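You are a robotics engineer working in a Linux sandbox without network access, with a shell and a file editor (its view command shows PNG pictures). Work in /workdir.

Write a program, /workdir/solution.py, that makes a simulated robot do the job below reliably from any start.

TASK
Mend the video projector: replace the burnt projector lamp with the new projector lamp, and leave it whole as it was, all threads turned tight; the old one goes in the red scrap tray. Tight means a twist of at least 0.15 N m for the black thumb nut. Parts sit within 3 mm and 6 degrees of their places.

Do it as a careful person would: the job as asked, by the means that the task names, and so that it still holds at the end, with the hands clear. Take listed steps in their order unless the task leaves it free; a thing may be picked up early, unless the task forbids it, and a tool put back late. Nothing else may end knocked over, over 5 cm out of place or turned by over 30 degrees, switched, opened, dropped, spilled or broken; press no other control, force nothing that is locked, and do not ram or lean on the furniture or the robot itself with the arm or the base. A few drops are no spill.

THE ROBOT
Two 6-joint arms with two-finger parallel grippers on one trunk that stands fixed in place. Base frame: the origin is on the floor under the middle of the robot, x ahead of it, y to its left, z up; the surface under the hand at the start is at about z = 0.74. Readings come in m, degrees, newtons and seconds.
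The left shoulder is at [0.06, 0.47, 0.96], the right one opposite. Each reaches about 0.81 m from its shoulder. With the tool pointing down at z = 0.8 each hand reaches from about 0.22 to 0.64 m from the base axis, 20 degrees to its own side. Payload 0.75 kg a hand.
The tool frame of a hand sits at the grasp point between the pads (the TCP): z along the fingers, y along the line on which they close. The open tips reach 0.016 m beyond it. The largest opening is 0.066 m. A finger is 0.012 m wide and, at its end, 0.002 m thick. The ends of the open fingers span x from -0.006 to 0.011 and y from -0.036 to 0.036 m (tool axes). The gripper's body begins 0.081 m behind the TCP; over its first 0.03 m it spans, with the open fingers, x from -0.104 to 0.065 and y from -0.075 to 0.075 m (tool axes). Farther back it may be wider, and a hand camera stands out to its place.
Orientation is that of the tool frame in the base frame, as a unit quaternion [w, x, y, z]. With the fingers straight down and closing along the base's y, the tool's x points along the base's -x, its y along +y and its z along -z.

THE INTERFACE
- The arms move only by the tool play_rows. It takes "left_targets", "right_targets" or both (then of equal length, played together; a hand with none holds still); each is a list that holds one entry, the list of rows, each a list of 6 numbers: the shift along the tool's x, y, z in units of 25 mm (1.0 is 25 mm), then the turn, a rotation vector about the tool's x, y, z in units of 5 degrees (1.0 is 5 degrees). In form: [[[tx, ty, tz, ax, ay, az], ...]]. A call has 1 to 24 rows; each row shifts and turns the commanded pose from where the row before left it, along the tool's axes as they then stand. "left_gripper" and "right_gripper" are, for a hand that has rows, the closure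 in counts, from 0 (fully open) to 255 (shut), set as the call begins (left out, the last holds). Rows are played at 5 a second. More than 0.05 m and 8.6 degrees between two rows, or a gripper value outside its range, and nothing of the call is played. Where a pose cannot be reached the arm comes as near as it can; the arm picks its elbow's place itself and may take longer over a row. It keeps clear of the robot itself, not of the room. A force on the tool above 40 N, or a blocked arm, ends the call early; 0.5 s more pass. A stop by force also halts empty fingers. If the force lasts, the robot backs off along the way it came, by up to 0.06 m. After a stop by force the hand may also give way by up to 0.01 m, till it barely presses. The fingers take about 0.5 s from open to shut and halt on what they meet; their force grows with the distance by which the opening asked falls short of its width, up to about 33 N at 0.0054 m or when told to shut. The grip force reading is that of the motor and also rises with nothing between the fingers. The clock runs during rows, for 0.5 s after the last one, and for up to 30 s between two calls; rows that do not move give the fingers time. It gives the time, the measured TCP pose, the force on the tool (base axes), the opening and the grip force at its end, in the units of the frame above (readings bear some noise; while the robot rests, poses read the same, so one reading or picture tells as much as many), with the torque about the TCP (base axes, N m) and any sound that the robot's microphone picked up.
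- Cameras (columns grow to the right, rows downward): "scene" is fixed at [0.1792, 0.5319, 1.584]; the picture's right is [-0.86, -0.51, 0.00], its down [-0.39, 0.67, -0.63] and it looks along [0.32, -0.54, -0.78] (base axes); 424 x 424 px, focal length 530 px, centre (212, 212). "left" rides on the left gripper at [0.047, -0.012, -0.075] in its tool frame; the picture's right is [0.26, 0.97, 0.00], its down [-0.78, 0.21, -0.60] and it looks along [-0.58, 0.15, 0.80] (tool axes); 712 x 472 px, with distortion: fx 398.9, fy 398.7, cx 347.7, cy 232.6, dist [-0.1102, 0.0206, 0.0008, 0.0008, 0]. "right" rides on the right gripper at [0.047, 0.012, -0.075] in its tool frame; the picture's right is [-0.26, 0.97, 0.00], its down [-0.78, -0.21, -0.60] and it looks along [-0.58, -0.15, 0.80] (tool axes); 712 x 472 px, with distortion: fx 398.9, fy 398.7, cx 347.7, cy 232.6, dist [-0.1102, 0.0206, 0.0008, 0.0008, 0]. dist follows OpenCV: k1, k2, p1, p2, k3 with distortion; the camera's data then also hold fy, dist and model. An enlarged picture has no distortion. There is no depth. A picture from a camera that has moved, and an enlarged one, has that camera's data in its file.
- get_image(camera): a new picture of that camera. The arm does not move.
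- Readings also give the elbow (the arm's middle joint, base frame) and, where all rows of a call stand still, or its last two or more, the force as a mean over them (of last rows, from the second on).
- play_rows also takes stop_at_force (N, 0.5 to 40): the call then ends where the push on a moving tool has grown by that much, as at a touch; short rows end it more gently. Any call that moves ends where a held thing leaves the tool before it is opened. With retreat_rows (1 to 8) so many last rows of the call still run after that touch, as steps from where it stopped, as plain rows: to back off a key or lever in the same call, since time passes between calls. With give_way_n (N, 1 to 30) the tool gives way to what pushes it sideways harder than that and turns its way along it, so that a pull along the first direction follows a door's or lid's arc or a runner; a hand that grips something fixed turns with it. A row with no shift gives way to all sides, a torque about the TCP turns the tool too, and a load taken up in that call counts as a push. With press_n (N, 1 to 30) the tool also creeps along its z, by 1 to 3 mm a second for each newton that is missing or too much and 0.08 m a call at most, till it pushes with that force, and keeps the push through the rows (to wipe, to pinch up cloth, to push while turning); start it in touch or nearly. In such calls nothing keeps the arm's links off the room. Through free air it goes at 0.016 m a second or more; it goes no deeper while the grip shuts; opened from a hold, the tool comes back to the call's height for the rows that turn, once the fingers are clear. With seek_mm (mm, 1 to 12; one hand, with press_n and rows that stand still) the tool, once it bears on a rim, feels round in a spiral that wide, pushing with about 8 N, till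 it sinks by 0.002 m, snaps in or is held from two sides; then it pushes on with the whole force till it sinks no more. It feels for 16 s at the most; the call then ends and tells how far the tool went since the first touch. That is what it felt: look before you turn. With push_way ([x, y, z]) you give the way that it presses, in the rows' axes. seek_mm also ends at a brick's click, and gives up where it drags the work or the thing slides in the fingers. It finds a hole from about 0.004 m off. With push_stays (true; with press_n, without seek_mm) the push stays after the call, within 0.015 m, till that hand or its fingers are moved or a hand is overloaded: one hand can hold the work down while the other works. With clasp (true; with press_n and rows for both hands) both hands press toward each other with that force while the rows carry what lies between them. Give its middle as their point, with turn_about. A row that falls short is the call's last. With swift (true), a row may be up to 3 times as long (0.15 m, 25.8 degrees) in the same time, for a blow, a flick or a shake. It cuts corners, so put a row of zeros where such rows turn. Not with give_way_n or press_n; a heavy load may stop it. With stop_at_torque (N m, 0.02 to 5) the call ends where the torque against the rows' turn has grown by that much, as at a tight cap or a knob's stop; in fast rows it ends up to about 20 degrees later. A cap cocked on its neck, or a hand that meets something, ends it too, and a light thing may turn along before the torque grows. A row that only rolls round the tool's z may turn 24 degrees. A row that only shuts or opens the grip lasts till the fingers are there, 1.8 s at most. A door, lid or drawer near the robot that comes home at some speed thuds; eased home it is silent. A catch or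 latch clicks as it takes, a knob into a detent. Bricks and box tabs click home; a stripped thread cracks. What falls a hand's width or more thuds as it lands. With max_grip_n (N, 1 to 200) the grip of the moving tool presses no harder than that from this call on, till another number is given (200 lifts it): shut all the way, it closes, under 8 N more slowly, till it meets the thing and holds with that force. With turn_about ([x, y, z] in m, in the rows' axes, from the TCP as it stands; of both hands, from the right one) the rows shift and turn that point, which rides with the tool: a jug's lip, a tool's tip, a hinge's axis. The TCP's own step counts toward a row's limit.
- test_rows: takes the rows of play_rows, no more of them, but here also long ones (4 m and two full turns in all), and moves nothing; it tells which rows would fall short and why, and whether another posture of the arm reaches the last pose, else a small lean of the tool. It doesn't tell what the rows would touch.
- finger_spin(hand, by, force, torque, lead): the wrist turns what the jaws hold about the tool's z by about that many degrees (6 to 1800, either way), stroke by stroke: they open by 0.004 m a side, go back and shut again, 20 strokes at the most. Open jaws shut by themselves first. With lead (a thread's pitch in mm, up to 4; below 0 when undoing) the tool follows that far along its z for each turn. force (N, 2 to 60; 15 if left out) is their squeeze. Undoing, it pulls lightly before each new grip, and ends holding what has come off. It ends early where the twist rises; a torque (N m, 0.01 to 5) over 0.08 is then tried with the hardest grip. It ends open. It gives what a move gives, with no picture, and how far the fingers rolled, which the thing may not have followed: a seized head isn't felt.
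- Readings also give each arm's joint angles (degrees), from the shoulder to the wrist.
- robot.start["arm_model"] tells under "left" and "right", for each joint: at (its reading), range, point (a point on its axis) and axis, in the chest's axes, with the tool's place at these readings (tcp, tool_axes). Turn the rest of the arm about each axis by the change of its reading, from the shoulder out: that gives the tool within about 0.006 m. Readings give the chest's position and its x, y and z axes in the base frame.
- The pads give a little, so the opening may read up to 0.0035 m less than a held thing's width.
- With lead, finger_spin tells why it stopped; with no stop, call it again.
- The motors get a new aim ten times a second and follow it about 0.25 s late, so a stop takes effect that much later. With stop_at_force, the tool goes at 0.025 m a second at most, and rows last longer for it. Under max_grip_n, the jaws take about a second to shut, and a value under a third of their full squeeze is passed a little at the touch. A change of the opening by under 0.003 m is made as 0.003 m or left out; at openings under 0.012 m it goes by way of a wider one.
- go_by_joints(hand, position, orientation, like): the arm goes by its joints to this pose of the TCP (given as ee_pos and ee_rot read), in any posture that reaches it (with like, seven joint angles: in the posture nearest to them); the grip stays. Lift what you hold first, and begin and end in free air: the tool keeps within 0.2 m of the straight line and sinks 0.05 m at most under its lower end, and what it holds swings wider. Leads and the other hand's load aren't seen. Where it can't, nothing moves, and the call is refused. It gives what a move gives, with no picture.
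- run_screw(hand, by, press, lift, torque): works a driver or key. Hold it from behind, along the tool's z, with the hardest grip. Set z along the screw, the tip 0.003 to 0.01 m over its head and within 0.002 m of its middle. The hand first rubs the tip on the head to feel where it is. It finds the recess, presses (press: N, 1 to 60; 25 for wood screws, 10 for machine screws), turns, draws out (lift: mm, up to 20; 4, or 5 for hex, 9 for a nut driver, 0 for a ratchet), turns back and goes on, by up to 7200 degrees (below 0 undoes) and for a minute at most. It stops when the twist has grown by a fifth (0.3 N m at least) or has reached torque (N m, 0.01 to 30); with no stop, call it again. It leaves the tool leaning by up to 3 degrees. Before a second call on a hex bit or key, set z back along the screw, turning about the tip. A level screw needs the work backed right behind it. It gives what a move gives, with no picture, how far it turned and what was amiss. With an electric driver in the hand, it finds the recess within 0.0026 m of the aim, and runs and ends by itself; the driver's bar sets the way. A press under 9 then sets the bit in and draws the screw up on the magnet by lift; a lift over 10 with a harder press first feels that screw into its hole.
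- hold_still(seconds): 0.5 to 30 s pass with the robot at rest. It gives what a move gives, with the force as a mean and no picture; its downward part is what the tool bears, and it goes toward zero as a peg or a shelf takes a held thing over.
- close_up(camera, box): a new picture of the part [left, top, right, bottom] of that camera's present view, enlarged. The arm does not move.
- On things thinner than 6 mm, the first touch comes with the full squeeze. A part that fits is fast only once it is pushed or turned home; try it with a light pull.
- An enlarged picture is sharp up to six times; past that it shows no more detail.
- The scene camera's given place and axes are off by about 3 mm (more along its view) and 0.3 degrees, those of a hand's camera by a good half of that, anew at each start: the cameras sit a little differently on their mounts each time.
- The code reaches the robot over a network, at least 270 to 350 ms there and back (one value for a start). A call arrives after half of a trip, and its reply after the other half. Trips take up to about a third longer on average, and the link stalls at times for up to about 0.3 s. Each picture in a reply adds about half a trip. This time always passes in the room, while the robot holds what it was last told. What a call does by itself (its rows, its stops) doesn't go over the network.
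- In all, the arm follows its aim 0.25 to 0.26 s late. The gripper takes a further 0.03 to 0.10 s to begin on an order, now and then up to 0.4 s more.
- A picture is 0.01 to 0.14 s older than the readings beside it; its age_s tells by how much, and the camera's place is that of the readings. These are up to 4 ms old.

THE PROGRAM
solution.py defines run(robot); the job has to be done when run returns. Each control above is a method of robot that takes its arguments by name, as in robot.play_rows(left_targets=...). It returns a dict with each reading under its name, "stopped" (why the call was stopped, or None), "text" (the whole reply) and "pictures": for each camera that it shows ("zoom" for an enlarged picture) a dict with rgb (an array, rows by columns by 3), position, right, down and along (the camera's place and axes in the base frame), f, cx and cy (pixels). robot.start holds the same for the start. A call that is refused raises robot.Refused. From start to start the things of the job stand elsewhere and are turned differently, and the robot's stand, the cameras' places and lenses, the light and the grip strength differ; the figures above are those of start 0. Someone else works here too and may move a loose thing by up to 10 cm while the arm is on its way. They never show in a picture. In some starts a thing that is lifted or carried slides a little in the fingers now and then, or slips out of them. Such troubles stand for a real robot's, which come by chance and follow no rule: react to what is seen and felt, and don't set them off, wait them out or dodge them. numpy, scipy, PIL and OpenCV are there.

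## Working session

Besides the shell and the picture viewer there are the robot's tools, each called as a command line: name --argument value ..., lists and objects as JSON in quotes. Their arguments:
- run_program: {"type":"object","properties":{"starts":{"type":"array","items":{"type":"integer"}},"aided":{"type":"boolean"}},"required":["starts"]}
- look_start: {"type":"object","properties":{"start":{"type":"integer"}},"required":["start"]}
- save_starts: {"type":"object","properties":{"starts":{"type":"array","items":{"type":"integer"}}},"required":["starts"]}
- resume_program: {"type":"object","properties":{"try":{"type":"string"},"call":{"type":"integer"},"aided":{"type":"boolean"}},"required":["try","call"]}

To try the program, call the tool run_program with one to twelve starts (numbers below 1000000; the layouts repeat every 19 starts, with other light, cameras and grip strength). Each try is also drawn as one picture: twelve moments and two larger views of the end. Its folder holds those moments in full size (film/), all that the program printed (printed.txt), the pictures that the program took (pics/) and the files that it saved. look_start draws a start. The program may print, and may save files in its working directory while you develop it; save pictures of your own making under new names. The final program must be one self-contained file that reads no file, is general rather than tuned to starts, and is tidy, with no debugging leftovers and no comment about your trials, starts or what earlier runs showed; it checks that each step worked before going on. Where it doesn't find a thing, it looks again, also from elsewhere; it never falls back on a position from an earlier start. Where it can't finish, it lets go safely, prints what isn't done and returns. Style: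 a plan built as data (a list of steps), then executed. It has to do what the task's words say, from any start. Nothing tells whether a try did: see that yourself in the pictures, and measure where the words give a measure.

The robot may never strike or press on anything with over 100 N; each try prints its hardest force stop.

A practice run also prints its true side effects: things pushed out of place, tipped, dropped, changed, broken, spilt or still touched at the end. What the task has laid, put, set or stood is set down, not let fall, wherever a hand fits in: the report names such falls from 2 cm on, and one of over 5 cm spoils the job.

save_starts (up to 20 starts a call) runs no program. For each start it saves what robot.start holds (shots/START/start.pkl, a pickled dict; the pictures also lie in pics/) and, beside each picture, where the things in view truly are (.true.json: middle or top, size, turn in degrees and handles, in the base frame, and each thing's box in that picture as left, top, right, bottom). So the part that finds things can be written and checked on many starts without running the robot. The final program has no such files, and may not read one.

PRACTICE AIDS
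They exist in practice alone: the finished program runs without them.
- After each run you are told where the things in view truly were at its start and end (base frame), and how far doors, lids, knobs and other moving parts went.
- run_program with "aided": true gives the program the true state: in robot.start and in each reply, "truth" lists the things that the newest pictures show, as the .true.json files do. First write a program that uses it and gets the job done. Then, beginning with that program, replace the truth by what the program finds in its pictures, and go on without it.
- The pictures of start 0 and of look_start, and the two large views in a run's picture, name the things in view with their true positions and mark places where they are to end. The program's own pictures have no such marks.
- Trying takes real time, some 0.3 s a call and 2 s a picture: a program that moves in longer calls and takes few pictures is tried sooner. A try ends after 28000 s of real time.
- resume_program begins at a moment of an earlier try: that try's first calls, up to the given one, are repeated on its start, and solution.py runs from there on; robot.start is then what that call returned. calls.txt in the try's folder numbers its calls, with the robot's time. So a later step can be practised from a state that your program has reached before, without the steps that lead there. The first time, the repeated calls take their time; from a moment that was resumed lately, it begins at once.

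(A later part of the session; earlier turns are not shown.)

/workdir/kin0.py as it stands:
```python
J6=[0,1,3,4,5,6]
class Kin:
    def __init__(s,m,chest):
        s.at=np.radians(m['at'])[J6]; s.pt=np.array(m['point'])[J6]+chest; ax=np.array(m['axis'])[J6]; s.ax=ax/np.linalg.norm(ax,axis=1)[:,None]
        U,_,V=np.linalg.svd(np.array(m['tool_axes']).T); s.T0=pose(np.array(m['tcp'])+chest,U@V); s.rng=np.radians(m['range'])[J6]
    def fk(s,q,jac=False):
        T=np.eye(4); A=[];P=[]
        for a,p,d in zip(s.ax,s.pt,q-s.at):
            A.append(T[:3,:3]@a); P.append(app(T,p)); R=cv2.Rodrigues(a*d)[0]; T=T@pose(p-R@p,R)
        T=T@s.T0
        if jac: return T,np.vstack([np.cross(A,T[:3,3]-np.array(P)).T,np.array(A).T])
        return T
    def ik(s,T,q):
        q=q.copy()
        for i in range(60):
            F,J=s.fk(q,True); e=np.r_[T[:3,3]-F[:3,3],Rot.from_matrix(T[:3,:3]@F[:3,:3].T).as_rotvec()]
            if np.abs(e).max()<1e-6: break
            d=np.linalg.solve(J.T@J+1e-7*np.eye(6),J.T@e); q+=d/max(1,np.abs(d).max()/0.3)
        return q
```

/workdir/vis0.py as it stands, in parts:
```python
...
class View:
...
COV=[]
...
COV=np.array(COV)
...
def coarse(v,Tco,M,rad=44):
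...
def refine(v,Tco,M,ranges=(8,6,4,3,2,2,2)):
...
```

```bash
cd /workdir && cat >> tmp/ident.py <<'EOF'
print()
for h in ('left','right'):
  R=[x for x in rows if x[0]==h]; pq=None
  for x in R:
    if pq is not None and (h=='right' or x[5]<420): print(h[0],x[1],round(x[5]),np.round(np.degrees(x[2][[1,2,4]])),'moved',np.round(np.degrees(x[2]-pq),1),'lag',np.round(np.degrees(x[3]-x[2]),2))
    pq=x[2]
EOF
python tmp/ident.py | tail -n +38 | head -75; grep "^go" runs/013_start3/log.txt | sed -n 28,42p | cut -c1-200
```

```text
l 3 393 [35. 74. 71.] moved [-2.   9.5 -0.5 -0.  -8.8 -1.9] lag [-0.12  0.4  -0.32 -0.49 -0.3  -0.07]
l 4 396 [35. 74. 71.] moved [-0.   0.3 -0.3 -0.  -0.2 89.5] lag [-0.1   0.14 -0.07 -0.48 -0.13  0.46]
l 8 399 [35. 74. 71.] moved [  -0.    -0.     0.1   -0.1    0.  -178.8] lag [-0.08  0.18 -0.14 -0.48 -0.09 -0.73]
l 4 401 [35. 74. 71.] moved [-0.   0.  -0.1  0.2 -0.  88.5] lag [-0.04  0.13 -0.07 -0.61 -0.05  0.74]
l 4 403 [19. 90. 71.] moved [  0.3 -16.6  15.9  -0.7   0.5  -3.8] lag [ 0.13 -1.1   0.57 -0.72  0.18 -0.49]
l 4 405 [19. 90. 71.] moved [ 0.  -0.2  0.3 -0.  -0.1  0. ] lag [ 0.1  -0.93  0.29 -0.72  0.29 -0.52]
l 5 407 [20. 90. 69.] moved [-0.6  0.9 -0.   1.4 -1.8 27.3] lag [-0.12  0.53 -0.31 -0.4   0.37  0.58]
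l 4 408 [20. 90. 69.] moved [-0.   0.1 -0.1  0.   0.1  0.2] lag [-0.1   0.45 -0.25 -0.41  0.24  0.37]
l 1 410 [19. 91. 70.] moved [ 1.1 -0.9  1.6  0.   0.9  7.2] lag [ 0.29 -0.96  0.56 -0.47  0.05  0.75]
l 4 411 [19. 92. 70.] moved [ 0.  -0.1  0.1 -0.1  0.1  0.2] lag [ 0.26 -0.9   0.47 -0.4  -0.01  0.58]
l 9 414 [20. 87. 74.] moved [ -0.6   1.5  -4.9  -1.6   3.8 -59.8] lag [-0.03  0.63 -0.76 -0.96  0.25 -0.1 ]
l 4 416 [20. 87. 74.] moved [ 0.1  0.  -0.  -0.2 -0.  -0. ] lag [-0.09  0.62 -0.71 -0.8   0.26 -0.09]
l 5 417 [19. 92. 69.] moved [-0.1 -1.6  5.8  1.1 -4.9 28.2] lag [-0.12 -0.97  0.54 -0.55 -0.25  0.75]
l 4 419 [19. 93. 69.] moved [-0.  -0.2  0.2  0.  -0.2  0.3] lag [-0.09 -0.78  0.3  -0.57 -0.03  0.45]
r 6 307 [36. 72. 72.] moved [ 0.   1.2  1.5  0.1 -3.6 -0.1] lag [ 0.33  0.16  0.95  0.19 -0.8  -0.21]
r 6 309 [36. 73. 71.] moved [ 0.   0.1  0.5  0.2 -1.2  0. ] lag [ 0.65  0.2   0.67  0.09 -0.48 -0.22]
r 6 311 [36. 73. 71.] moved [ 0.5  0.  -0.2 -0.2  0.2  0.1] lag [ 0.48  0.21  0.62  0.17 -0.34 -0.3 ]
r 6 313 [36. 73. 71.] moved [-0.   0.1 -0.1  0.1  0.1 -0. ] lag [ 0.32  0.14  0.68  0.18 -0.34 -0.35]
r 4 315 [37. 74. 69.] moved [ 0.   0.8  1.2 -0.  -2.1 -0.1] lag [ 0.15  0.37  0.57  0.26 -0.37 -0.45]
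r 5 317 [37. 74. 69.] moved [-0.   0.1 -0.1  0.1  0.2 -0. ] lag [ 0.17  0.26  0.67  0.2  -0.61 -0.42]
r 9 320 [36. 72. 73.] moved [-0.  -1.2 -2.1  0.   4.   0. ] lag [ 0.19 -1.34 -0.35  0.07  1.33 -0.12]
r 1 321 [35. 70. 78.] moved [-0.  -1.3 -1.8 -0.   4.4  0. ] lag [ 0.23 -1.12 -0.62  0.05  0.08  0.01]
r 6 324 [22. 93. 65.] moved [ 16.2 -12.5  23.4  -0.1 -12.6  15.7] lag [ 0.25 -1.11  0.33  0.44  0.01 -0.17]
r 9 327 [31. 99. 49.] moved [  0.1   9.1   5.4   0.3 -15.9  -0.1] lag [ 0.16  0.49  0.21  0.77 -0.07 -1.17]
r 5 328 [33. 99. 47.] moved [-0.   1.7  0.1  0.2 -1.8 -0.7] lag [-0.04  0.86  0.36  1.08 -0.45 -1.39]
r 3 331 [33. 99. 47.] moved [ 0.   0.  -0.1  0.2 -0.   0.1] lag [-0.06  0.81  0.43  0.86 -0.44 -1.5 ]
r 2 333 [30. 99. 53.] moved [-0.  -3.4 -0.   0.1  5.2 -0.3] lag [-0.04 -0.83 -0.36  0.46  0.28 -0.65]
r 4 335 [19. 91. 71.] moved [ -0.1 -10.4  -7.5  -0.5  18.2   0.9] lag [ 0.02 -0.66 -0.83  0.4   0.16 -0.31]
r 13 339 [30. 77. 75.] moved [ -14.3   10.3  -14.3    0.1    3.8 -103.8] lag [-0.09  0.61 -0.93  0.05 -0.05 -0.76]
r 1 341 [31. 78. 72.] moved [ 0.   1.4  0.8 -0.1 -3.1 -0.4] lag [-0.1   0.47  0.15  0.23 -0.05 -0.53]
r 6 343 [33. 79. 68.] moved [ 0.   1.9  1.7 -0.  -3.7  0.1] lag [-0.13  0.42  0.33  0.35 -0.06 -0.79]
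r 6 345 [33. 79. 68.] moved [-0.1  0.1  0.  -0.  -0.  -0.2] lag [-0.24  0.48  0.09  0.27 -0.07 -0.47]
r 6 347 [33. 79. 68.] moved [-0.1 -0.  -0.1  0.  -0.1 -0.1] lag [-0.25  0.54 -0.03  0.16  0.02 -0.06]
r 4 349 [34. 80. 66.] moved [-0.1  1.4  0.5 -0.2 -2.   0.5] lag [-0.16  0.39  0.29  0.32 -0.08 -0.23]
r 5 351 [35. 80. 66.] moved [ 0.   0.1 -0.1 -0.   0.2  0.2] lag [-0.19  0.25  0.38  0.34 -0.27 -0.43]
r 13 355 [32. 76. 74.] moved [-0.1 -2.8 -3.8  0.2  7.7  0. ] lag [-0.12 -1.22 -0.55  0.02  1.06  0.03]
r 1 356 [30. 75. 78.] moved [ 0.  -1.3 -1.3 -0.1  4.   0.3] lag [-0.15 -0.99 -1.4   0.12  0.33 -0.11]
r 7 359 [21. 92. 70.] moved [-23.7  -9.3  17.2   0.   -7.9 -23.1] lag [ 0.05 -0.43 -0.36 -0.22 -0.35 -0.75]
r 7 362 [26. 96. 59.] moved [ -0.    4.7   4.7   0.3 -10.9  -0.7] lag [ 0.06  0.77 -0.31 -0.26 -0.06 -0.54]
r 5 363 [28. 97. 56.] moved [ 0.1  1.7  0.9 -0.1 -2.8 -0.8] lag [ 0.27  0.88 -0.53 -0.3   0.15 -0.47]
r 3 365 [28. 97. 56.] moved [ 0.   0.1  0.1 -0.   0.1 -0.1] lag [ 0.25  0.77 -0.61 -0.29  0.08 -0.33]
r 2 366 [25. 96. 62.] moved [ 0.  -3.  -1.6 -0.1  6.2  0.2] lag [ 0.22 -0.47 -1.22 -0.3   0.23 -0.18]
r 3 369 [20. 90. 73.] moved [-0.  -4.9 -5.4 -0.2 10.3  0.1] lag [ 0.23 -0.45 -1.25 -0.27  0.24  0.18]
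r 13 373 [33. 67. 81.] moved [ 21.7  13.1 -23.6   0.    8.7 112. ] lag [ 0.23  0.58 -0.77  0.12 -0.21  0.05]
r 2 375 [35. 70. 75.] moved [-0.   1.9  3.5  0.1 -6.3 -0. ] lag [ 0.24  0.65  0.11  0.11 -0.26 -0.2 ]
r 4 377 [35. 71. 75.] moved [  0.1   0.1   0.5  -0.3  -0.2 -89. ] lag [ 0.16  0.49 -0.34  0.37 -0.11 -1.17]
r 8 380 [35. 71. 75.] moved [ -0.    0.2  -0.1   0.3  -0.1 178.3] lag [ 0.19  0.32 -0.26  0.14 -0.07  0.46]
r 4 382 [35. 71. 75.] moved [  0.   -0.    0.1  -0.   -0.1 -88.7] lag [ 0.18  0.34 -0.4   0.15  0.09 -0.82]
r 5 384 [26. 67. 88.] moved [ 8.  -9.2 -3.4 -0.2 13.9  7.6] lag [ 0.27 -0.67 -1.03  0.34  0.14  0.25]
r 4 386 [13. 99. 69.] moved [ -3.8 -12.6  31.4   0.1 -19.7  -4.4] lag [-0.38 -0.46  0.16  0.35 -0.15 -0.67]
r 5 389 [-12. 115.  77.] moved [ -4.6 -25.1  15.9  -0.1   8.6  -4.3] lag [-0.19  0.13  0.07  0.28  0.17 -0.41]
r 9 503 [39. 58. 83.] moved [  6.5  50.3 -56.8  -0.3   5.5  14. ] lag [ 0.15  0.7  -1.33  0.51  0.12 -0.05]
r 4 504 [39. 58. 83.] moved [-0.   0.1 -0.2  0.1 -0.  -0. ] lag [ 0.16  0.61 -1.18  0.44  0.14 -0.04]
r 5 506 [44. 48. 87.] moved [  0.    5.1  -9.4  -1.1   4.1 -30. ] lag [ 0.21  0.74 -1.27  0.2   0.05 -0.85]
r 4 508 [44. 48. 87.] moved [-0.   0.1 -0.2  0.   0.1 -0.2] lag [ 0.21  0.6  -1.06  0.2  -0.02 -0.61]
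r 1 509 [47. 44. 89.] moved [ 0.3  2.6 -4.2  1.6  2.2  0.3] lag [ 0.42  0.88 -1.64  0.42  0.52  0.22]
r 4 511 [47. 44. 89.] moved [ 0.   0.  -0.2  0.2  0.2  0. ] lag [ 0.42  0.84 -1.47  0.26  0.37  0.21]
r 5 513 [40. 52. 87.] moved [ 0.  -6.5  8.1 -2.9 -2.  34.7] lag [ 0.09 -1.39  0.39  0.19 -0.35  0.14]
r 4 514 [40. 52. 87.] moved [-0.  -0.1 -0.1  0.1  0.1  0.1] lag [ 0.14 -1.3   0.51  0.12 -0.47  0.08]
r 1 516 [44. 46. 91.] moved [ 0.4  4.3 -6.2  1.5  3.  -3.8] lag [ 0.32  0.72 -1.54  0.42  0.41 -0.58]
r 4 517 [45. 45. 91.] moved [ 0.   0.4 -0.7  0.1  0.4 -0.2] lag [ 0.3   0.34 -0.82  0.33 -0.   -0.39]
r 3 519 [45. 46. 91.] moved [ 1.3  0.   0.8 -2.1  0.2 15.5] lag [ 0.29 -1.04  0.02  0.24  0.07  0.02]
r 4 520 [45. 46. 91.] moved [-0.   0.  -0.1  0.1  0.1  0.1] lag [ 0.34 -1.06  0.08  0.14 -0.03 -0.04]
r 1 522 [40. 55. 88.] moved [-0.9 -4.9  9.2  2.9 -3.1 -1.1] lag [-0.42 -1.49  1.07  0.83 -0.51 -0.91]
r 4 523 [40. 55. 88.] moved [-0.1  0.   0.1  0.1  0.1 -0.2] lag [-0.37 -1.5   0.97  0.71 -0.62 -0.74]
r 7 526 [  4. 107.  69.] moved [-10.5 -35.3  51.8  -1.4 -19.6  -9.2] lag [-0.19 -0.76  0.75 -0.21 -0.41 -0.54]
r 4 527 [  4. 107.  69.] moved [-0.  -0.1  0.2 -0.  -0.1 -0. ] lag [-0.18 -0.66  0.56 -0.21 -0.32 -0.5 ]
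r 6 529 [  4. 109.  66.] moved [ -2.4  -0.    1.7   2.1  -3.  -41.9] lag [-0.25  0.74 -0.02  0.15 -0.07 -1.1 ]
r 4 531 [  4. 109.  65.] moved [-0.  -0.   0.1 -0.  -0.2 -0.3] lag [-0.22  0.75 -0.1   0.19  0.1  -0.84]
r 5 533 [  8. 107.  67.] moved [ 0.3  3.7 -2.1 -2.7  1.2 32.6] lag [ 0.18  0.79 -0.97  0.22  0.31 -0.23]
r 4 535 [  8. 107.  67.] moved [ 0.  -0.  -0.1  0.   0.1  0.1] lag [ 0.16  0.8  -0.9   0.22  0.23 -0.37]
r 4 536 [  8. 107.  69.] moved [  0.7   0.4   0.6   3.5   2.5 -21.1] lag [ 0.36  0.77 -0.08  0.09  0.3  -0.77]
r 4 538 [  8. 107.  69.] moved [ 0.   0.   0.1  0.1  0.  -0.1] lag [ 0.36  0.76 -0.14  0.04  0.27 -0.63]
r 5 540 [  3. 112.  64.] moved [ 1.  -4.9  5.2 -2.2 -5.  31.4] lag [ 0.24 -0.2  -0.1   0.11 -0.06  0.11]
r 4 542 [  3. 112.  64.] moved [ 0.  -0.   0.  -0.1  0.1  0.2] lag [ 0.19 -0.2  -0.13  0.19 -0.12 -0.08]
go t=427.3 [0.3114 0.2994 0.9194] [-1.5 -0.8] F [3.1, -2.8, 0.6] M [0.02, 0.04, 0.08] w 0.066 g 0.1 q6 51.4 []
go t=430.1 [0.3046 0.3042 0.9189] [ 0.2 -1.7] F [3.6, -2.2, 0.8] M [0.06, 0.0, -0.05] w 0.066 g 0.0 q6 54.6 []
go t=432.9 [0.2936 0.3041 0.9272] [-2.3  1.8] F [-3.0, 2.6, -1.4] M [-0.04, 0.01, -0.04] w 0.066 g 0.0 q6 60.2 []
go t=437.1 [0.2958 0.306  0.9329] [-4.1 -1.1] F [0.2, 0.7, -2.8] M [-0.01, -0.06, 0.07] w 0.066 g 0.1 q6 2.2 []
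go t=440.3 [0.3042 0.3023 0.9411] [0.  0.2] F [1.3, 0.7, -2.3] M [0.01, 0.04, -0.08] w 0.066 g 0.0 q6 19.7 []
go t=444.2 [0.2911 0.3044 0.9347] [0.9 1.4] F [3.7, -2.3, 0.5] M [0.01, 0.05, -0.04] w 0.066 g 0.0 q6 69.3 []
go t=448.4 [0.3089 0.2967 0.924 ] [-2. -0.] F [-3.8, 2.2, -1.1] M [-0.01, -0.01, 0.06] w 0.066 g 0.2 q6 14.8 []
go t=453.3 [0.4201 0.0299 0.9347] [-0.1  1.6] F [-7.4, 10.3, -2.1] M [-0.01, 0.0, -0.09] w 0.066 g 0.0 q6 52.2 []
go t=456.7 [0.4191 0.0319 0.9238] [-1.5 -3. ] F [9.6, -11.3, 1.0] M [0.03, -0.03, -0.07] w 0.066 g 0.1 q6 77.0 []
go t=460.0 [0.4262 0.0396 0.9371] [-3.  -1.3] F [-6.1, 6.5, -1.3] M [-0.02, 0.04, 0.07] w 0.066 g 0.1 q6 59.5 []
go t=463.0 [0.4408 0.0472 0.9258] [1.3 0.6] F [9.2, -10.6, 1.4] M [0.06, 0.07, -0.05] w 0.066 g 0.0 q6 64.4 []
go t=466.0 [0.4192 0.0417 0.9155] [ 1.1 -1.2] F [8.7, -10.7, 0.2] M [0.03, -0.03, 0.07] w 0.066 g 0.0 q6 56.0 []
go t=469.8 [0.4331 0.0387 0.9355] [-1.9  1.7] F [-5.1, 4.3, 0.1] M [-0.05, -0.01, 0.09] w 0.066 g 0.1 q6 29.6 []
go t=472.7 [0.4301 0.0433 0.9205] [-0.7  0.7] F [8.4, -9.6, 0.8] M [-0.08, -0.03, -0.06] w 0.066 g 0.0 q6 33.6 []
go t=477.4 [0.2517 0.2567 1.0011] [ 0.7 -1.6] F [2.5, -4.2, 1.2] M [-0.01, -0.03, 0.04] w 0.066 g 0.0 q6 24.7 []
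```

```bash
mkdir -p /workdir/src && cd /workdir && cat > src/a_math.py <<'EOF'
import cv2
import numpy as np
from scipy.spatial.transform import Rotation

MM = 0.001
DOWN = np.diag([-1.0, 1.0, -1.0, 1.0])


class Trouble(Exception):
    """A step did not work out."""


# ---------------------------------------------------------------- poses

def pose(position=(0, 0, 0), rotation=np.eye(3)):
    T = np.eye(4)
    T[:3, :3], T[:3, 3] = rotation, position
    return T


def twist(vector):
    """Pose from a shift and a rotation vector."""
    vector = np.asarray(vector, float)
    return pose(vector[:3], cv2.Rodrigues(vector[3:])[0])


def untwist(T):
    return np.r_[T[:3, 3], Rotation.from_matrix(T[:3, :3]).as_rotvec()]


def turn(axis, degrees):
    return twist(np.r_[0, 0, 0, np.eye(3)["xyz".index(axis)] * np.radians(degrees)])


def up(height):
    return pose((0, 0, height))


def inverse(T):
    return pose(-T[:3, :3].T @ T[:3, 3], T[:3, :3].T)


def apply(T, points):
    return np.asarray(points) @ T[:3, :3].T + T[:3, 3]


def unit(v):
    return v / (np.linalg.norm(v, axis=-1, keepdims=True) + 1e-12)


def yaw_of(T):
    """Heading in degrees, taken from the y axis."""
    return np.degrees(np.arctan2(-T[0, 1], T[1, 1]))


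def tilt_of(T):
    return np.degrees(np.arccos(np.clip(abs(T[2, 2]), 0, 1)))


def nearest_rotation(columns):
    u, _, vt = np.linalg.svd(np.array(columns, float).T)
    return u @ vt


def gap(A, B):
    """Shift and rotation vector, in base axes, that lead from pose A to pose B."""
    return np.r_[B[:3, 3] - A[:3, 3], Rotation.from_matrix(B[:3, :3] @ A[:3, :3].T).as_rotvec()]


def nudged(T, vector):
    """T shifted and turned about its own origin, in base axes."""
    return pose(T[:3, 3] + vector[:3], twist(vector)[:3, :3] @ T[:3, :3])

EOF
cat > src/d_arm.py <<'EOF'

# ---------------------------------------------------------------- arms

JOINTS = [0, 1, 3, 4, 5, 6]
FRICTION = np.radians([0.22, 0.8, 0.7, 0.2, 0.22, 0.5])
WRIST_LIMIT = 166


class Arm:
    """One arm. Poses are true ones: the readings with the correction that its camera has shown.

    The joints stop short of their aim by a sag and by a friction band on the side they came from.
    Both are added to every row, and the sag is learnt from moves through free air.
    """

    def __init__(self, bot, side):
        self.bot, self.side = bot, side
        start = bot.robot.start
        model = start["arm_model"][side]
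        chest = pose(start["chest position"], nearest_rotation(start["chest axes"]))
        self.zero = np.radians(model["at"])[JOINTS]
        self.limits = np.radians(model["range"])[JOINTS]
        self.points = apply(chest, model["point"])[JOINTS]
        self.axes = unit(np.array(model["axis"]) @ chest[:3, :3].T)[JOINTS]
        self.tool = chest @ pose(model["tcp"], nearest_rotation(model["tool_axes"]))
        self.roll_sign = np.sign(self.axes[5] @ self.tool[:3, 2])
        self.error = np.zeros(6)
        self.sent = self.reading()
        self.q = self.joints()
        self.sag = np.zeros(6)
        self.sense = np.zeros(6)

    def forward(self, q):
        """Tool pose as read, and its Jacobian."""
        T, axes, points = np.eye(4), [], []
        for axis, point, angle in zip(self.axes, self.points, q - self.zero):
            axes.append(T[:3, :3] @ axis)
            points.append(apply(T, point))
            R = cv2.Rodrigues(axis * angle)[0]
            T = T @ pose(point - R @ point, R)
        T = T @ self.tool
        return T, np.vstack([np.cross(axes, T[:3, 3] - np.array(points)).T, np.array(axes).T])

    def solve(self, T, q):
        """Joint angles near q for the read pose T; the elbow stops short of being straight."""
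        q = q.copy()
        for _ in range(50):
            now, J = self.forward(q)
            miss = gap(now, T)
            if np.abs(miss).max() < 1e-6:
                break
            step = np.linalg.solve(J.T @ J + 1e-6 * np.eye(6), J.T @ miss)
            q += step / max(1, np.abs(step).max() / 0.3)
            q[2] = max(q[2], np.radians(24))
        return q

    def get(self, name):
        return self.bot.state[f"{self.side}_{name}"]

    def reading(self):
        return pose(self.get("ee_pos"), Rotation.from_quat(np.roll(self.get("ee_rot"), -1)).as_matrix())

    def joints(self):
        return self.solve(self.reading(), np.radians(self.get("joint angles"))[JOINTS])

    def at(self):
        return nudged(self.reading(), self.error)

    def goal(self):
        return nudged(self.forward(self.q)[0], self.error)

    def joints_for(self, T, near):
        return self.solve(nudged(T, -self.error), near)

    def wrist(self):
        """Roll of the wrist about the tool's z, in degrees."""
        return np.degrees(self.q[5]) * self.roll_sign

    def send(self, aims, closure=None, **options):
        """Play commanded poses as rows; gives the reason of a stop, or None."""
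        if closure is not None:
            options[f"{self.side}_gripper"] = int(closure)
        for first in range(0, len(aims), 24):
            rows = []
            for aim in aims[first:first + 24]:
                step = untwist(inverse(self.sent) @ aim)
                rows.append(np.round(np.r_[step[:3] / 0.025, np.degrees(step[3:]) / 5], 6).tolist())
                self.sent = aim
            reply = self.bot.call("play_rows", **{f"{self.side}_targets": [rows]}, **options)
            if "now the measured" in reply["text"]:
                self.sent = self.reading()
            if reply["stopped"]:
                self.q, self.sense = self.joints(), np.zeros(6)
                return reply["stopped"]
        return None

    def aim(self):
        return self.forward(self.q + self.sag + FRICTION * self.sense)[0]

    def follow(self, path, free=True, **options):
        """Go through a list of joint angles. Joints that hardly move rest in the middle of their band."""
        moving = np.ptp([self.q] + path, axis=0) > np.radians(0.06)
        aims = []
        for q in path:
            change = q - self.q
            pace = np.radians(0.06) / len(path)
            self.sense = np.clip(self.sense + 2 * change / pace, -1, 1) * moving
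            self.q = q
            aims.append(self.aim())
        stopped = self.send(aims, **options)
        if free and not stopped:
            miss = np.clip(self.q - self.joints(), -0.015, 0.015)
            self.sag += 0.6 * miss * (np.abs(self.sense) > 0.9)
        return stopped

    def route(self, T, step=0.03):
        """Joint angles along a straight line to T, turning the way round that the wrist allows."""
        start = self.goal()
        shift = T[:3, 3] - start[:3, 3]
        swing = (yaw_of(T) - yaw_of(start) + 180) % 360 - 180
        for swing in (swing, swing - 360 * np.sign(swing)):
            rest = gap(start, turn("z", -swing) @ T)[3:]
            angle = np.hypot(swing, np.degrees(np.linalg.norm(rest)))
            count = int(np.ceil(max(np.linalg.norm(shift) / step, angle / 6, 1)))
            path = [self.q]
            for t in np.arange(1, count + 1) / count:
                R = (turn("z", swing * t) @ nudged(start, np.r_[0, 0, 0, rest * t]))[:3, :3]
                path.append(self.joints_for(pose(start[:3, 3] + shift * t, R), path[-1]))
            if abs(np.degrees(path[-1][5])) < 174:
                break
        return path[1:]

    def move(self, T, step=0.03, **options):
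        return self.follow(self.route(T, step), **options)

    def trim(self, T, point=(0, 0, 0), within=0.4 * MM, tries=4):
        """Bring a point that rides with the tool over its place in T, by the wrist alone."""
        for _ in range(tries):
            now = self.at()
            miss = np.r_[(apply(T, point) - apply(now, point))[:2], gap(now, T)[5]]
            if np.linalg.norm(miss[:2]) < within and abs(miss[2]) < np.radians(0.5):
                break
            self.q = self.joints()
            J = self.forward(self.q)[1]
            J[:3] += np.cross(J[3:].T, now[:3, :3] @ point).T
            self.follow([self.q + np.r_[0, 0, 0, np.linalg.solve(J[[0, 1, 5], 3:], miss)]])

    def roll(self, degrees, wait=0, rate=23.9, **options):
        """Turn about the tool's z alone, after some still rows for the fingers."""
        self.sense = np.zeros(6)
        start = self.aim()
        count = int(np.ceil(abs(degrees) / rate))
        aims = [start] * max(wait, 1) + [start @ turn("z", degrees * (i + 1) / count) for i in range(count)]
        self.q = self.q + np.r_[np.zeros(5), np.radians(degrees) * self.roll_sign]
        return self.send(aims, **options)

    def fingers(self, closure, rows=3, **options):
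        self.sense = np.zeros(6)
        return self.send([self.aim()] * rows, closure, **options)

EOF
cat > t1.py <<'EOF'
import pickle
np.set_printoptions(precision=4, suppress=True, linewidth=170)
def log(*a):
    with open("log.txt","a") as f: print(*a,file=f)
class Bot:
    def __init__(s,robot): s.robot=robot; s.state=dict(robot.start)
    def call(s,name,**k):
        r=getattr(s.robot,name)(**k); s.state.update(r); return r
_send=Arm.send
def send(s,aims,closure=None,**k):
    q0=s.joints(); r=_send(s,aims,closure,**k)
    with open('raw.pkl','ab') as f: pickle.dump(dict(h=s.side,q0=q0,qn=s.q,qc=s.solve(s.sent,s.q),q=s.joints(),sense=s.sense.copy(),sag=s.sag.copy(),n=len(aims),k=k,t=s.bot.state['time_s'],tag=TAG[0]),f)
    return r
Arm.send=send; TAG=['']
def st(A,T,tag):
    e=gap(T,A.at()); d=unit(T[:2,3]-A.points[0][:2]); log(tag,f"t={A.bot.state['time_s']:.0f}",'rad,tan,z',np.round([e[:2]@d*1e3,np.cross(d,e[:2])*1e3,e[2]*1e3],1),'rot',np.round(np.degrees(e[3:]),1),'F',A.get('force'),'w',A.get('grip_width'))
def sight(A,C):
    p=A.bot.call('get_image',camera=A.side)['pictures'][A.side]; v=View(p); M=inverse(A.reading())@v.T
    Tco=inverse(A.at()@M)@C; Tco,fr,res=refine(v,coarse(v,Tco,COV),COV); T=C@inverse(Tco)@inverse(M)
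    if fr>0.5: A.error=gap(A.reading(),T)
    log('sight',round(fr,2),np.round(A.error[:3]*1e3,1),np.round(np.degrees(A.error[3:]),1))
def leaned(A,P,elbow=42):
    d=unit(P[:2]-A.points[0][:2])
    for a in range(25):
        T=pose(P)@twist([0,0,0,*(np.radians(a)*np.array([d[1],-d[0],0]))])@DOWN
        if np.degrees(A.joints_for(T,A.q)[2])>elbow: break
    log('lean',a); return T
def run(robot):
    b=Bot(robot); arms={h:Arm(b,h) for h in ('left','right')}
    c=np.array([t for t in b.state['truth'] if 'cover' in t['name']][0]['centre']); C=pose([*c[:2],0.851])
    dist=lambda A,P: np.linalg.norm(A.points[0][:2]-P[:2])
    N=max((c+[0,s*0.056,0.010] for s in (-1,1)),key=lambda P:min(dist(A,P) for A in arms.values()))
    A=min(arms.values(),key=lambda A:dist(A,N)); O=[x for x in arms.values() if x is not A][0]
    O.move(pose([0.27,O.points[0][1]*0.6,1.0])@DOWN)
    T=leaned(A,N+[0,0,0.06]); A.move(up(0.02)@T); A.move(T); sight(A,C)
    T=leaned(A,N+[0,0,0.05]); A.move(T); sight(A,C)
    rng=np.random.default_rng(1); T0=leaned(A,N+[0,0,0.012]); TAG[0]='fine'
    for i in range(5):
        T=pose(rng.normal(size=3)*0.003+[0,0,0.045])@T0
        A.move(up(0.02)@T); A.move(T,0.005); st(A,T,'arrive')
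        for k in range(3): A.trim(T,tries=1); st(A,T,' trim')
        A.q=A.joints(); G=up(-0.005)@A.goal(); A.move(G,0.002); st(A,up(-0.005)@T,' down')
        A.move(up(0.025)@G,0.005); st(A,up(0.02)@T,' lift')
    TAG[0]='nut'
    A.roll(163-A.wrist(),closure=100); T=pose(N)@pose(rotation=T0[:3,:3])@turn('z',np.degrees(untwist(inverse(T0)@A.goal())[5]))@up(-0.0115)
    A.move(up(0.025)@T); A.move(up(0.012)@T,0.004); A.trim(up(0.012)@T); A.move(T,0.004); st(A,T,'at nut')
    for i,d in enumerate([-1]*5+[1]*4+[-1]*3):
        if abs(A.wrist()+d*163)>10: A.roll(-d*163-A.wrist(),wait=2,closure=110)
        G=pose(T[:3,3],A.goal()[:3,:3]); st(A,G,'back')
        e=gap(A.at(),G)
        if abs(e[2])>0.0012 or np.linalg.norm(e[:2])>0.002: A.q=A.joints(); A.move(G); st(A,G,' fix')
        elif np.linalg.norm(e[:2])>0.001: A.trim(G,tries=1); st(A,G,' trim')
        r=A.roll(d*326,wait=5,closure=255,max_grip_n=25); T=up(-d*0.0009)@T; st(A,pose(T[:3,3],A.goal()[:3,:3]),f'STROKE{i}')
        if r or A.get('grip_width')<0.018: log('LOST',r); break
    A.fingers(110); A.move(up(0.04)@A.goal())
EOF
(cat vis0.py src/a_math.py | sed 's/^def pose(p=.*$/def pose(p=(0,0,0),R=np.eye(3)):/'; cat src/d_arm.py t1.py) > solution.py; python -W ignore -c "
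import solution,pickle
s=pickle.load(open('shots/0/start.pkl','rb')); print([k for k in s]); print(s['arm_model']['left']['point'])"
```

```text
['stopped', 'text', 'time_s', 'left_ee_pos', 'left_ee_rot', 'left_force', 'left_moment', 'left_grip_width', 'left_grasp_force', 'left_joint angles', 'left_elbow', 'right_ee_pos', 'right_ee_rot', 'right_force', 'right_moment', 'right_grip_width', 'right_grasp_force', 'right_joint angles', 'right_elbow', 'chest position', 'chest axes', 'pictures', 'arm_model']
[[0.06, 0.47, -0.048], [0.06, 0.47, 0.0], [0.06, 0.47, 0.0], [0.1152, 0.3754, 0.2856], [0.2155, 0.2036, 0.3062], [0.2656, 0.1177, 0.3166], [0.2643, 0.1196, 0.2119]]
```

run_program --starts '[0,1,2,4,8,10,5,18]' --aided true

```text
start 0: the program ran to its end; ended at 183 s after 82 calls; force stops 0; side effects: none; picture: runs/014_start0/film.png
truly, at the start (base frame, m): new projector lamp middle [0.446, 0.273, 0.786], turned 65.0 degrees; grey lamp cover middle [0.447, -0.035, 0.848], turned -90.0 degrees; black thumb nut middle [0.447, 0.021, 0.858], turned -90.0 degrees; black thumb nut middle [0.447, -0.091, 0.858], turned -90.0 degrees; red scrap tray top [0.497, -0.225, 0.756], turned 90.0 degrees; video projector middle [0.439, 0.02, 0.807], turned -90.0 degrees; blue screen spray middle [0.272, -0.34, 0.795], turned -90.0 degrees; red scrap tray middle [0.497, -0.225, 0.766], turned -90.0 degrees; yellow swab tube middle [0.268, -0.398, 0.78], turned -90.0 degrees; green polish jar middle [0.272, 0.362, 0.769], turned -90.0 degrees; blue job board middle [0.507, 0.01, 0.746], turned -90.0 degrees; purple screen cloth middle [0.413, -0.4, 0.759], its own corners [[0.345, -0.31, 0.759], [0.418, -0.392, 0.741], [0.466, -0.446, 0.741],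 [0.441, -0.297, 0.74]], 24% lying open; red screen brush middle [0.268, 0.422, 0.785], turned -90.0 degrees; orange dust blower middle [0.582, -0.355, 0.792], turned -90.0 degrees; projector leaflet middle [0.682, 0.01, 0.885], turned -90.0 degrees
truly, at the end (base frame, m): new projector lamp middle [0.446, 0.273, 0.786], turned 65.0 degrees; grey lamp cover middle [0.447, -0.035, 0.848], turned -90.0 degrees; black thumb nut middle [0.447, 0.021, 0.861], turned 93.0 degrees; black thumb nut middle [0.447, -0.091, 0.858], turned -90.0 degrees; red scrap tray top [0.497, -0.225, 0.756], turned 90.0 degrees; video projector middle [0.439, 0.02, 0.807], turned -90.0 degrees; blue job board middle [0.507, 0.01, 0.746], turned -90.0 degrees; blue screen spray middle [0.272, -0.34, 0.795], turned -90.0 degrees; projector leaflet middle [0.682, 0.01, 0.885], turned -90.0 degrees; yellow swab tube middle [0.268, -0.398, 0.78], turned -90.0 degrees; red scrap tray middle [0.497, -0.225, 0.766], turned -90.0 degrees; purple screen cloth middle [0.413, -0.4, 0.759], its own corners [[0.345, -0.31, 0.759], [0.418, -0.392, 0.741], [0.466, -0.446, 0.741], [0.441, -0.297, 0.74]], 24% lying open; orange dust blower middle [0.582, -0.355, 0.792], turned -90.0 degrees; screen care caddy middle [0.452, 0.435, 0.755], turned -90.0 degrees

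start 1: the program ran to its end; ended at 83 s after 51 calls; force stops 0; side effects: none; picture: runs/014_start1/film.png
truly, at the start (base frame, m): new projector lamp middle [0.466, 0.241, 0.786], turned -51.0 degrees; grey lamp cover middle [0.447, -0.035, 0.848], turned -90.0 degrees; black thumb nut middle [0.447, 0.021, 0.858], turned -90.0 degrees; black thumb nut middle [0.447, -0.091, 0.858], turned -90.0 degrees; red scrap tray top [0.497, -0.225, 0.756], turned 90.0 degrees; video projector middle [0.439, 0.02, 0.807], turned -90.0 degrees; green polish jar middle [0.272, 0.362, 0.769], turned -90.0 degrees; blue screen spray middle [0.272, -0.34, 0.795], turned -90.0 degrees; red screen brush middle [0.268, 0.422, 0.785], turned -90.0 degrees; red scrap tray middle [0.497, -0.225, 0.766], turned -90.0 degrees; blue job board middle [0.507, 0.01, 0.746], turned -90.0 degrees; yellow swab tube middle [0.268, -0.398, 0.78], turned -90.0 degrees; projector leaflet middle [0.682, 0.01, 0.885], turned -90.0 degrees
truly, at the end (base frame, m): new projector lamp middle [0.466, 0.241, 0.786], turned -51.0 degrees; grey lamp cover middle [0.447, -0.035, 0.848], turned -90.0 degrees; black thumb nut middle [0.447, 0.021, 0.859], turned -74.0 degrees; black thumb nut middle [0.447, -0.091, 0.858], turned -90.0 degrees; red scrap tray top [0.497, -0.225, 0.756], turned 90.0 degrees; video projector middle [0.439, 0.02, 0.807], turned -90.0 degrees; blue job board middle [0.507, 0.01, 0.746], turned -90.0 degrees; blue screen spray middle [0.272, -0.34, 0.795], turned -90.0 degrees; projector leaflet middle [0.682, 0.01, 0.885], turned -90.0 degrees; yellow swab tube middle [0.268, -0.398, 0.78], turned -90.0 degrees; purple screen cloth middle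 [0.413, -0.4, 0.759], its own corners [[0.345, -0.309, 0.759], [0.418, -0.391, 0.741], [0.466, -0.445, 0.741], [0.441, -0.297, 0.74]], 24% lying open; red scrap tray middle [0.497, -0.225, 0.766], turned -90.0 degrees; orange dust blower middle [0.582, -0.355, 0.792], turned -90.0 degrees; green polish jar middle [0.272, 0.362, 0.769], turned -90.0 degrees; screen care caddy middle [0.452, 0.435, 0.755], turned -90.0 degrees

start 2: the program ran to its end; ended at 178 s after 83 calls; force stops 0; side effects: none; picture: runs/014_start2/film.png
truly, at the start (base frame, m): new projector lamp middle [0.438, 0.222, 0.786], turned 111.0 degrees; grey lamp cover middle [0.447, -0.035, 0.848], turned -90.0 degrees; black thumb nut middle [0.447, 0.021, 0.858], turned -90.0 degrees; black thumb nut middle [0.447, -0.091, 0.858], turned -90.0 degrees; red scrap tray top [0.497, -0.225, 0.756], turned 90.0 degrees; video projector middle [0.439, 0.02, 0.807], turned -90.0 degrees; green polish jar middle [0.272, 0.362, 0.769], turned -90.0 degrees; blue job board middle [0.507, 0.01, 0.746], turned -90.0 degrees; red screen brush middle [0.268, 0.422, 0.785], turned -90.0 degrees; blue screen spray middle [0.272, -0.34, 0.795], turned -90.0 degrees; red scrap tray middle [0.497, -0.225, 0.766], turned -90.0 degrees; screen care caddy middle [0.452, 0.435, 0.755], turned -90.0 degrees; yellow swab tube middle [0.268, -0.398, 0.78], turned -90.0 degrees; projector leaflet middle [0.682, 0.01, 0.885], turned -90.0 degrees; purple screen cloth middle [0.413, -0.4, 0.759], its own corners [[0.345, -0.31, 0.759], [0.418, -0.392, 0.741], [0.466, -0.446, 0.741], [0.441, -0.297, 0.74]], 24% lying open; orange dust blower middle [0.582, -0.355, 0.792], turned -90.0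 degrees
truly, at the end (base frame, m): new projector lamp middle [0.438, 0.222, 0.786], turned 111.0 degrees; grey lamp cover middle [0.447, -0.035, 0.848], turned -90.0 degrees; black thumb nut middle [0.447, 0.021, 0.861], turned 95.0 degrees; black thumb nut middle [0.447, -0.091, 0.858], turned -90.0 degrees; red scrap tray top [0.497, -0.225, 0.756], turned 90.0 degrees; video projector middle [0.439, 0.02, 0.807], turned -90.0 degrees; blue job board middle [0.507, 0.01, 0.746], turned -90.0 degrees; blue screen spray middle [0.272, -0.34, 0.795], turned -90.0 degrees; projector leaflet middle [0.682, 0.01, 0.885], turned -90.0 degrees; yellow swab tube middle [0.268, -0.398, 0.78], turned -90.0 degrees; red scrap tray middle [0.497, -0.225, 0.766], turned -90.0 degrees; purple screen cloth middle [0.413, -0.4, 0.759], its own corners [[0.345, -0.31, 0.759], [0.418, -0.392, 0.741], [0.466, -0.446, 0.741], [0.441, -0.297, 0.74]], 24% lying open; orange dust blower middle [0.582, -0.355, 0.792], turned -90.0 degrees; screen care caddy middle [0.452, 0.435, 0.755], turned -90.0 degrees

start 4: the program ran to its end; ended at 167 s after 75 calls; force stops 0; side effects: none; picture: runs/014_start4/film.png
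truly, at the start (base frame, m): new projector lamp middle [0.475, 0.26, 0.786], turned 168.0 degrees; grey lamp cover middle [0.447, -0.035, 0.848], turned -90.0 degrees; black thumb nut middle [0.447, 0.021, 0.858], turned -90.0 degrees; black thumb nut middle [0.447, -0.091, 0.858], turned -90.0 degrees; red scrap tray top [0.497, -0.225, 0.756], turned 90.0 degrees; red scrap tray middle [0.497, -0.225, 0.766], turned -90.0 degrees; blue screen spray middle [0.272, -0.34, 0.795], turned -90.0 degrees; video projector middle [0.439, 0.02, 0.807], turned -90.0 degrees; yellow swab tube middle [0.268, -0.398, 0.78], turned -90.0 degrees; purple screen cloth middle [0.413, -0.4, 0.759], its own corners [[0.345, -0.31, 0.759], [0.418, -0.392, 0.741], [0.466, -0.446, 0.741], [0.441, -0.297, 0.74]], 24% lying open; orange dust blower middle [0.582, -0.355, 0.792], turned -90.0 degrees; blue job board middle [0.507, 0.01, 0.746], turned -90.0 degrees; green polish jar middle [0.272, 0.362, 0.769], turned -90.0 degrees; projector leaflet middle [0.682, 0.01, 0.885], turned -90.0 degrees; red screen brush middle [0.268, 0.422, 0.785], turned -90.0 degrees
truly, at the end (base frame, m): new projector lamp middle [0.475, 0.26, 0.786], turned 168.0 degrees; grey lamp cover middle [0.447, -0.035, 0.848], turned -90.0 degrees; black thumb nut middle [0.447, 0.021, 0.861], turned 90.0 degrees; black thumb nut middle [0.447, -0.091, 0.858], turned -90.0 degrees; red scrap tray top [0.497, -0.225, 0.756], turned 90.0 degrees; video projector middle [0.439, 0.02, 0.807], turned -90.0 degrees; blue job board middle [0.507, 0.01, 0.746], turned -90.0 degrees; blue screen spray middle [0.272, -0.34, 0.795], turned -90.0 degrees; projector leaflet middle [0.682, 0.01, 0.885], turned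 -90.0 degrees; yellow swab tube middle [0.268, -0.398, 0.78], turned -90.0 degrees; red scrap tray middle [0.497, -0.225, 0.766], turned -90.0 degrees; purple screen cloth middle [0.413, -0.4, 0.759], its own corners [[0.345, -0.31, 0.759], [0.418, -0.392, 0.741], [0.466, -0.446, 0.741], [0.441, -0.297, 0.74]], 24% lying open; orange dust blower middle [0.582, -0.355, 0.792], turned -90.0 degrees; screen care caddy middle [0.452, 0.435, 0.755], turned -90.0 degrees

start 8: the program ran to its end; ended at 172 s after 80 calls; force stops 0; side effects: none; picture: runs/014_start8/film.png
truly, at the start (base frame, m): new projector lamp middle [0.492, 0.266, 0.786], turned -53.0 degrees; grey lamp cover middle [0.447, -0.035, 0.848], turned -90.0 degrees; black thumb nut middle [0.447, 0.021, 0.858], turned -90.0 degrees; black thumb nut middle [0.447, -0.091, 0.858], turned -90.0 degrees; red scrap tray top [0.497, -0.225, 0.756], turned 90.0 degrees; red scrap tray middle [0.497, -0.225, 0.766], turned -90.0 degrees; blue screen spray middle [0.272, -0.34, 0.795], turned -90.0 degrees; video projector middle [0.439, 0.02, 0.807], turned -90.0 degrees; yellow swab tube middle [0.268, -0.398, 0.78], turned -90.0 degrees; purple screen cloth middle [0.413, -0.4, 0.759], its own corners [[0.345, -0.31, 0.759], [0.418, -0.392, 0.741], [0.466, -0.446, 0.741], [0.441, -0.297, 0.74]], 24% lying open; orange dust blower middle [0.582, -0.355, 0.792], turned -90.0 degrees; blue job board middle [0.507, 0.01, 0.746], turned -90.0 degrees; green polish jar middle [0.272, 0.362, 0.769], turned -90.0 degrees; projector leaflet middle [0.682, 0.01, 0.885], turned -90.0 degrees; red screen brush middle [0.268, 0.422, 0.785], turned -90.0 degrees
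truly, at the end (base frame, m): new projector lamp middle [0.492, 0.266, 0.786], turned -53.0 degrees; grey lamp cover middle [0.447, -0.035, 0.848], turned -90.0 degrees; black thumb nut middle [0.447, 0.021, 0.861], turned 90.0 degrees; black thumb nut middle [0.447, -0.091, 0.858], turned -90.0 degrees; red scrap tray top [0.497, -0.225, 0.756], turned 90.0 degrees; video projector middle [0.439, 0.02, 0.807], turned -90.0 degrees; blue job board middle [0.507, 0.01, 0.746], turned -90.0 degrees; blue screen spray middle [0.272, -0.34, 0.795], turned -90.0 degrees; projector leaflet middle [0.682, 0.01, 0.885], turned -90.0 degrees; yellow swab tube middle [0.268, -0.398, 0.78], turned -90.0 degrees; red scrap tray middle [0.497, -0.225, 0.766], turned -90.0 degrees; purple screen cloth middle [0.413, -0.4, 0.759], its own corners [[0.345, -0.31, 0.759], [0.418, -0.392, 0.741], [0.466, -0.446, 0.741], [0.441, -0.297, 0.74]], 24% lying open; orange dust blower middle [0.582, -0.355, 0.792], turned -90.0 degrees; screen care caddy middle [0.452, 0.435, 0.755], turned -90.0 degrees

start 10: the program ran to its end; ended at 173 s after 79 calls; force stops 0; side effects: none; picture: runs/014_start10/film.png
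truly, at the start (base frame, m): new projector lamp middle [0.442, 0.266, 0.786], turned 80.0 degrees; grey lamp cover middle [0.447, -0.035, 0.848], turned -90.0 degrees; black thumb nut middle [0.447, 0.021, 0.858], turned -90.0 degrees; black thumb nut middle [0.447, -0.091, 0.858], turned -90.0 degrees; red scrap tray top [0.497, -0.225, 0.756], turned 90.0 degrees; video projector middle [0.439, 0.02, 0.807], turned -90.0 degrees; blue screen spray middle [0.272, -0.34, 0.795], turned -90.0 degrees; red scrap tray middle [0.497, -0.225, 0.766], turned -90.0 degrees; blue job board middle [0.507, 0.01, 0.746], turned -90.0 degrees; green polish jar middle [0.272, 0.362, 0.769], turned -90.0 degrees; yellow swab tube middle [0.268, -0.398, 0.78], turned -90.0 degrees; red screen brush middle [0.268, 0.422, 0.785], turned -90.0 degrees; purple screen cloth middle [0.413, -0.4, 0.759], its own corners [[0.345, -0.309, 0.759], [0.418, -0.391, 0.741], [0.466, -0.445, 0.741], [0.441, -0.297, 0.74]], 24% lying open; projector leaflet middle [0.682, 0.01, 0.885], turned -90.0 degrees; orange dust blower middle [0.582, -0.355, 0.792], turned -90.0 degrees; screen care caddy middle [0.452, 0.435, 0.755], turned -90.0 degrees
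truly, at the end (base frame, m): new projector lamp middle [0.442, 0.266, 0.786], turned 80.0 degrees; grey lamp cover middle [0.447, -0.035, 0.848], turned -90.0 degrees; black thumb nut middle [0.447, 0.021, 0.861], turned 90.0 degrees; black thumb nut middle [0.447, -0.091, 0.858], turned -90.0 degrees; red scrap tray top [0.497, -0.225, 0.756], turned 90.0 degrees; video projector middle [0.439, 0.02, 0.807], turned -90.0 degrees; blue job board middle [0.507, 0.01, 0.746], turned -90.0 degrees; blue screen spray middle [0.272, -0.34, 0.795], turned -90.0 degrees; projector leaflet middle [0.682, 0.01, 0.885], turned -90.0 degrees; yellow swab tube middle [0.268, -0.398, 0.78], turned -90.0 degrees; red scrap tray middle [0.497, -0.225, 0.766], turned -90.0 degrees; purple screen cloth middle [0.413, -0.4, 0.759], its own corners [[0.345, -0.309, 0.759], [0.418, -0.391, 0.741], [0.466, -0.445, 0.741], [0.441, -0.297, 0.74]], 24% lying open; orange dust blower middle [0.582, -0.355, 0.792], turned -90.0 degrees; screen care caddy middle [0.452, 0.435, 0.755], turned -90.0 degrees

start 5: the program ran to its end; ended at 175 s after 76 calls; force stops 0; side effects: none; picture: runs/014_start5/film.png
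truly, at the start (base frame, m): new projector lamp middle [0.438, 0.373, 0.786], turned -9.0 degrees; grey lamp cover middle [0.447, 0.065, 0.848], turned -90.0 degrees; black thumb nut middle [0.447, 0.121, 0.858], turned -90.0 degrees; black thumb nut middle [0.447, 0.009, 0.858], turned -90.0 degrees; red scrap tray top [0.497, -0.125, 0.756], turned 90.0 degrees; video projector middle [0.439, 0.12, 0.807], turned -90.0 degrees; blue screen spray middle [0.272, -0.24, 0.795], turned -90.0 degrees; red scrap tray middle [0.497, -0.125, 0.766], turned -90.0 degrees; yellow swab tube middle [0.268, -0.298, 0.78], turned -90.0 degrees; green polish jar middle [0.272, 0.462, 0.769], turned -90.0 degrees; blue job board middle [0.507, 0.11, 0.746], turned -90.0 degrees; purple screen cloth middle [0.413, -0.3, 0.759], its own corners [[0.345, -0.21, 0.759], [0.418, -0.292, 0.741], [0.466, -0.346, 0.741], [0.441, -0.197, 0.74]], 24% lying open; red screen brush middle [0.268, 0.522, 0.785], turned -90.0 degrees; orange dust blower middle [0.582, -0.255, 0.792], turned -90.0 degrees; projector leaflet middle [0.682, 0.11, 0.885], turned -90.0 degrees; screen care caddy middle [0.452, 0.535, 0.755], turned -90.0 degrees
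truly, at the end (base frame, m): new projector lamp middle [0.438, 0.373, 0.786], turned -9.0 degrees; grey lamp cover middle [0.447, 0.065, 0.848], turned -90.0 degrees; black thumb nut middle [0.447, 0.121, 0.858], turned -90.0 degrees; black thumb nut middle [0.447, 0.009, 0.861], turned 93.0 degrees; red scrap tray top [0.497, -0.125, 0.756], turned 90.0 degrees; video projector middle [0.439, 0.12, 0.807], turned -90.0 degrees; blue job board middle [0.507, 0.11, 0.746], turned -90.0 degrees; red scrap tray middle [0.497, -0.125, 0.766], turned -90.0 degrees; yellow swab tube middle [0.268, -0.298, 0.78], turned -90.0 degrees; blue screen spray middle [0.272, -0.24, 0.795], turned -90.0 degrees; projector leaflet middle [0.682, 0.11, 0.885], turned -90.0 degrees; purple screen cloth middle [0.413, -0.3, 0.759], its own corners [[0.345, -0.21, 0.759], [0.418, -0.292, 0.741], [0.466, -0.346, 0.741], [0.441, -0.197, 0.74]], 24% lying open; orange dust blower middle [0.582, -0.255, 0.792], turned -90.0 degrees

start 18: the program crashed; ended at 3 s after 2 calls; force stops 0; side effects: none; picture: runs/014_start18/film.png
truly, at the start (base frame, m): new projector lamp middle [0.508, 0.206, 0.786], turned 22.0 degrees; grey lamp cover middle [0.497, -0.085, 0.848], turned -90.0 degrees; black thumb nut middle [0.497, -0.029, 0.858], turned -90.0 degrees; black thumb nut middle [0.497, -0.141, 0.858], turned -90.0 degrees; red scrap tray top [0.547, -0.275, 0.756], turned 90.0 degrees; video projector middle [0.489, -0.03, 0.807], turned -90.0 degrees; blue screen spray middle [0.322, -0.39, 0.795], turned -90.0 degrees; red scrap tray middle [0.547, -0.275, 0.766], turned -90.0 degrees; blue job board middle [0.557, -0.04, 0.746], turned -90.0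 degrees; yellow swab tube middle [0.318, -0.448, 0.78], turned -90.0 degrees; purple screen cloth middle [0.463, -0.45, 0.759], its own corners [[0.395, -0.36, 0.759], [0.468, -0.442, 0.741], [0.516, -0.496, 0.741], [0.491, -0.347, 0.74]], 24% lying open; green polish jar middle [0.322, 0.312, 0.769], turned -90.0 degrees; red screen brush middle [0.318, 0.372, 0.785], turned -90.0 degrees; orange dust blower middle [0.632, -0.405, 0.792], turned -90.0 degrees; projector leaflet middle [0.732, -0.04, 0.885], turned -90.0 degrees
truly, at the end (base frame, m): new projector lamp middle [0.508, 0.206, 0.786], turned 22.0 degrees; grey lamp cover middle [0.497, -0.085, 0.848], turned -90.0 degrees; black thumb nut middle [0.497, -0.029, 0.858], turned -90.0 degrees; black thumb nut middle [0.497, -0.141, 0.858], turned -90.0 degrees; red scrap tray top [0.547, -0.275, 0.756], turned 90.0 degrees; green polish jar middle [0.322, 0.312, 0.769], turned -90.0 degrees; red screen brush middle [0.318, 0.372, 0.785], turned -90.0 degrees; video projector middle [0.489, -0.03, 0.807], turned -90.0 degrees; blue screen spray middle [0.322, -0.39, 0.795], turned -90.0 degrees; red scrap tray middle [0.547, -0.275, 0.766], turned -90.0 degrees; blue job board middle [0.557, -0.04, 0.746], turned -90.0 degrees; yellow swab tube middle [0.318, -0.448, 0.78], turned -90.0 degrees; purple screen cloth middle [0.463, -0.45, 0.759], its own corners [[0.395, -0.36, 0.759], [0.468, -0.442, 0.741], [0.516, -0.496, 0.741], [0.491, -0.347, 0.74]], 24% lying open; screen care caddy middle [0.502, 0.385, 0.755], turned -90.0 degrees; orange dust blower middle [0.632, -0.405, 0.792], turned -90.0 degrees; projector leaflet middle [0.732, -0.04, 0.885], turned -90.0 degrees
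Traceback (most recent call last):
  File "solution.py", line 337, in run
    T=leaned(A,N+[0,0,0.06]); A.move(up(0.02)@T); A.move(T); sight(A,C)
                              ~~~~~~^^^^^^^^^^^^
  File "solution.py", line 276, in move
    return self.follow(self.route(T, step), **options)
           ~~~~~~~~~~~^^^^^^^^^^^^^^^^^^^^^^^^^^^^^^^^
  File "solution.py", line 252, in follow
    stopped = self.send(aims, **options)
  File "solution.py", line 313, in send
    q0=s.joints(); r=_send(s,aims,closure,**k)
                     ~~~~~^^^^^^^^^^^^^^^^^^^^
  File "solution.py", line 231, in send
    reply = self.bot.call("play_rows", **{f"{self.side}_targets": [rows]}, **options)
  File "solution.py", line 310, in call
    r=getattr(s.robot,name)(**k); s.state.update(r); return r
Refused: row 6 steps farther than a row can; nothing moved
```

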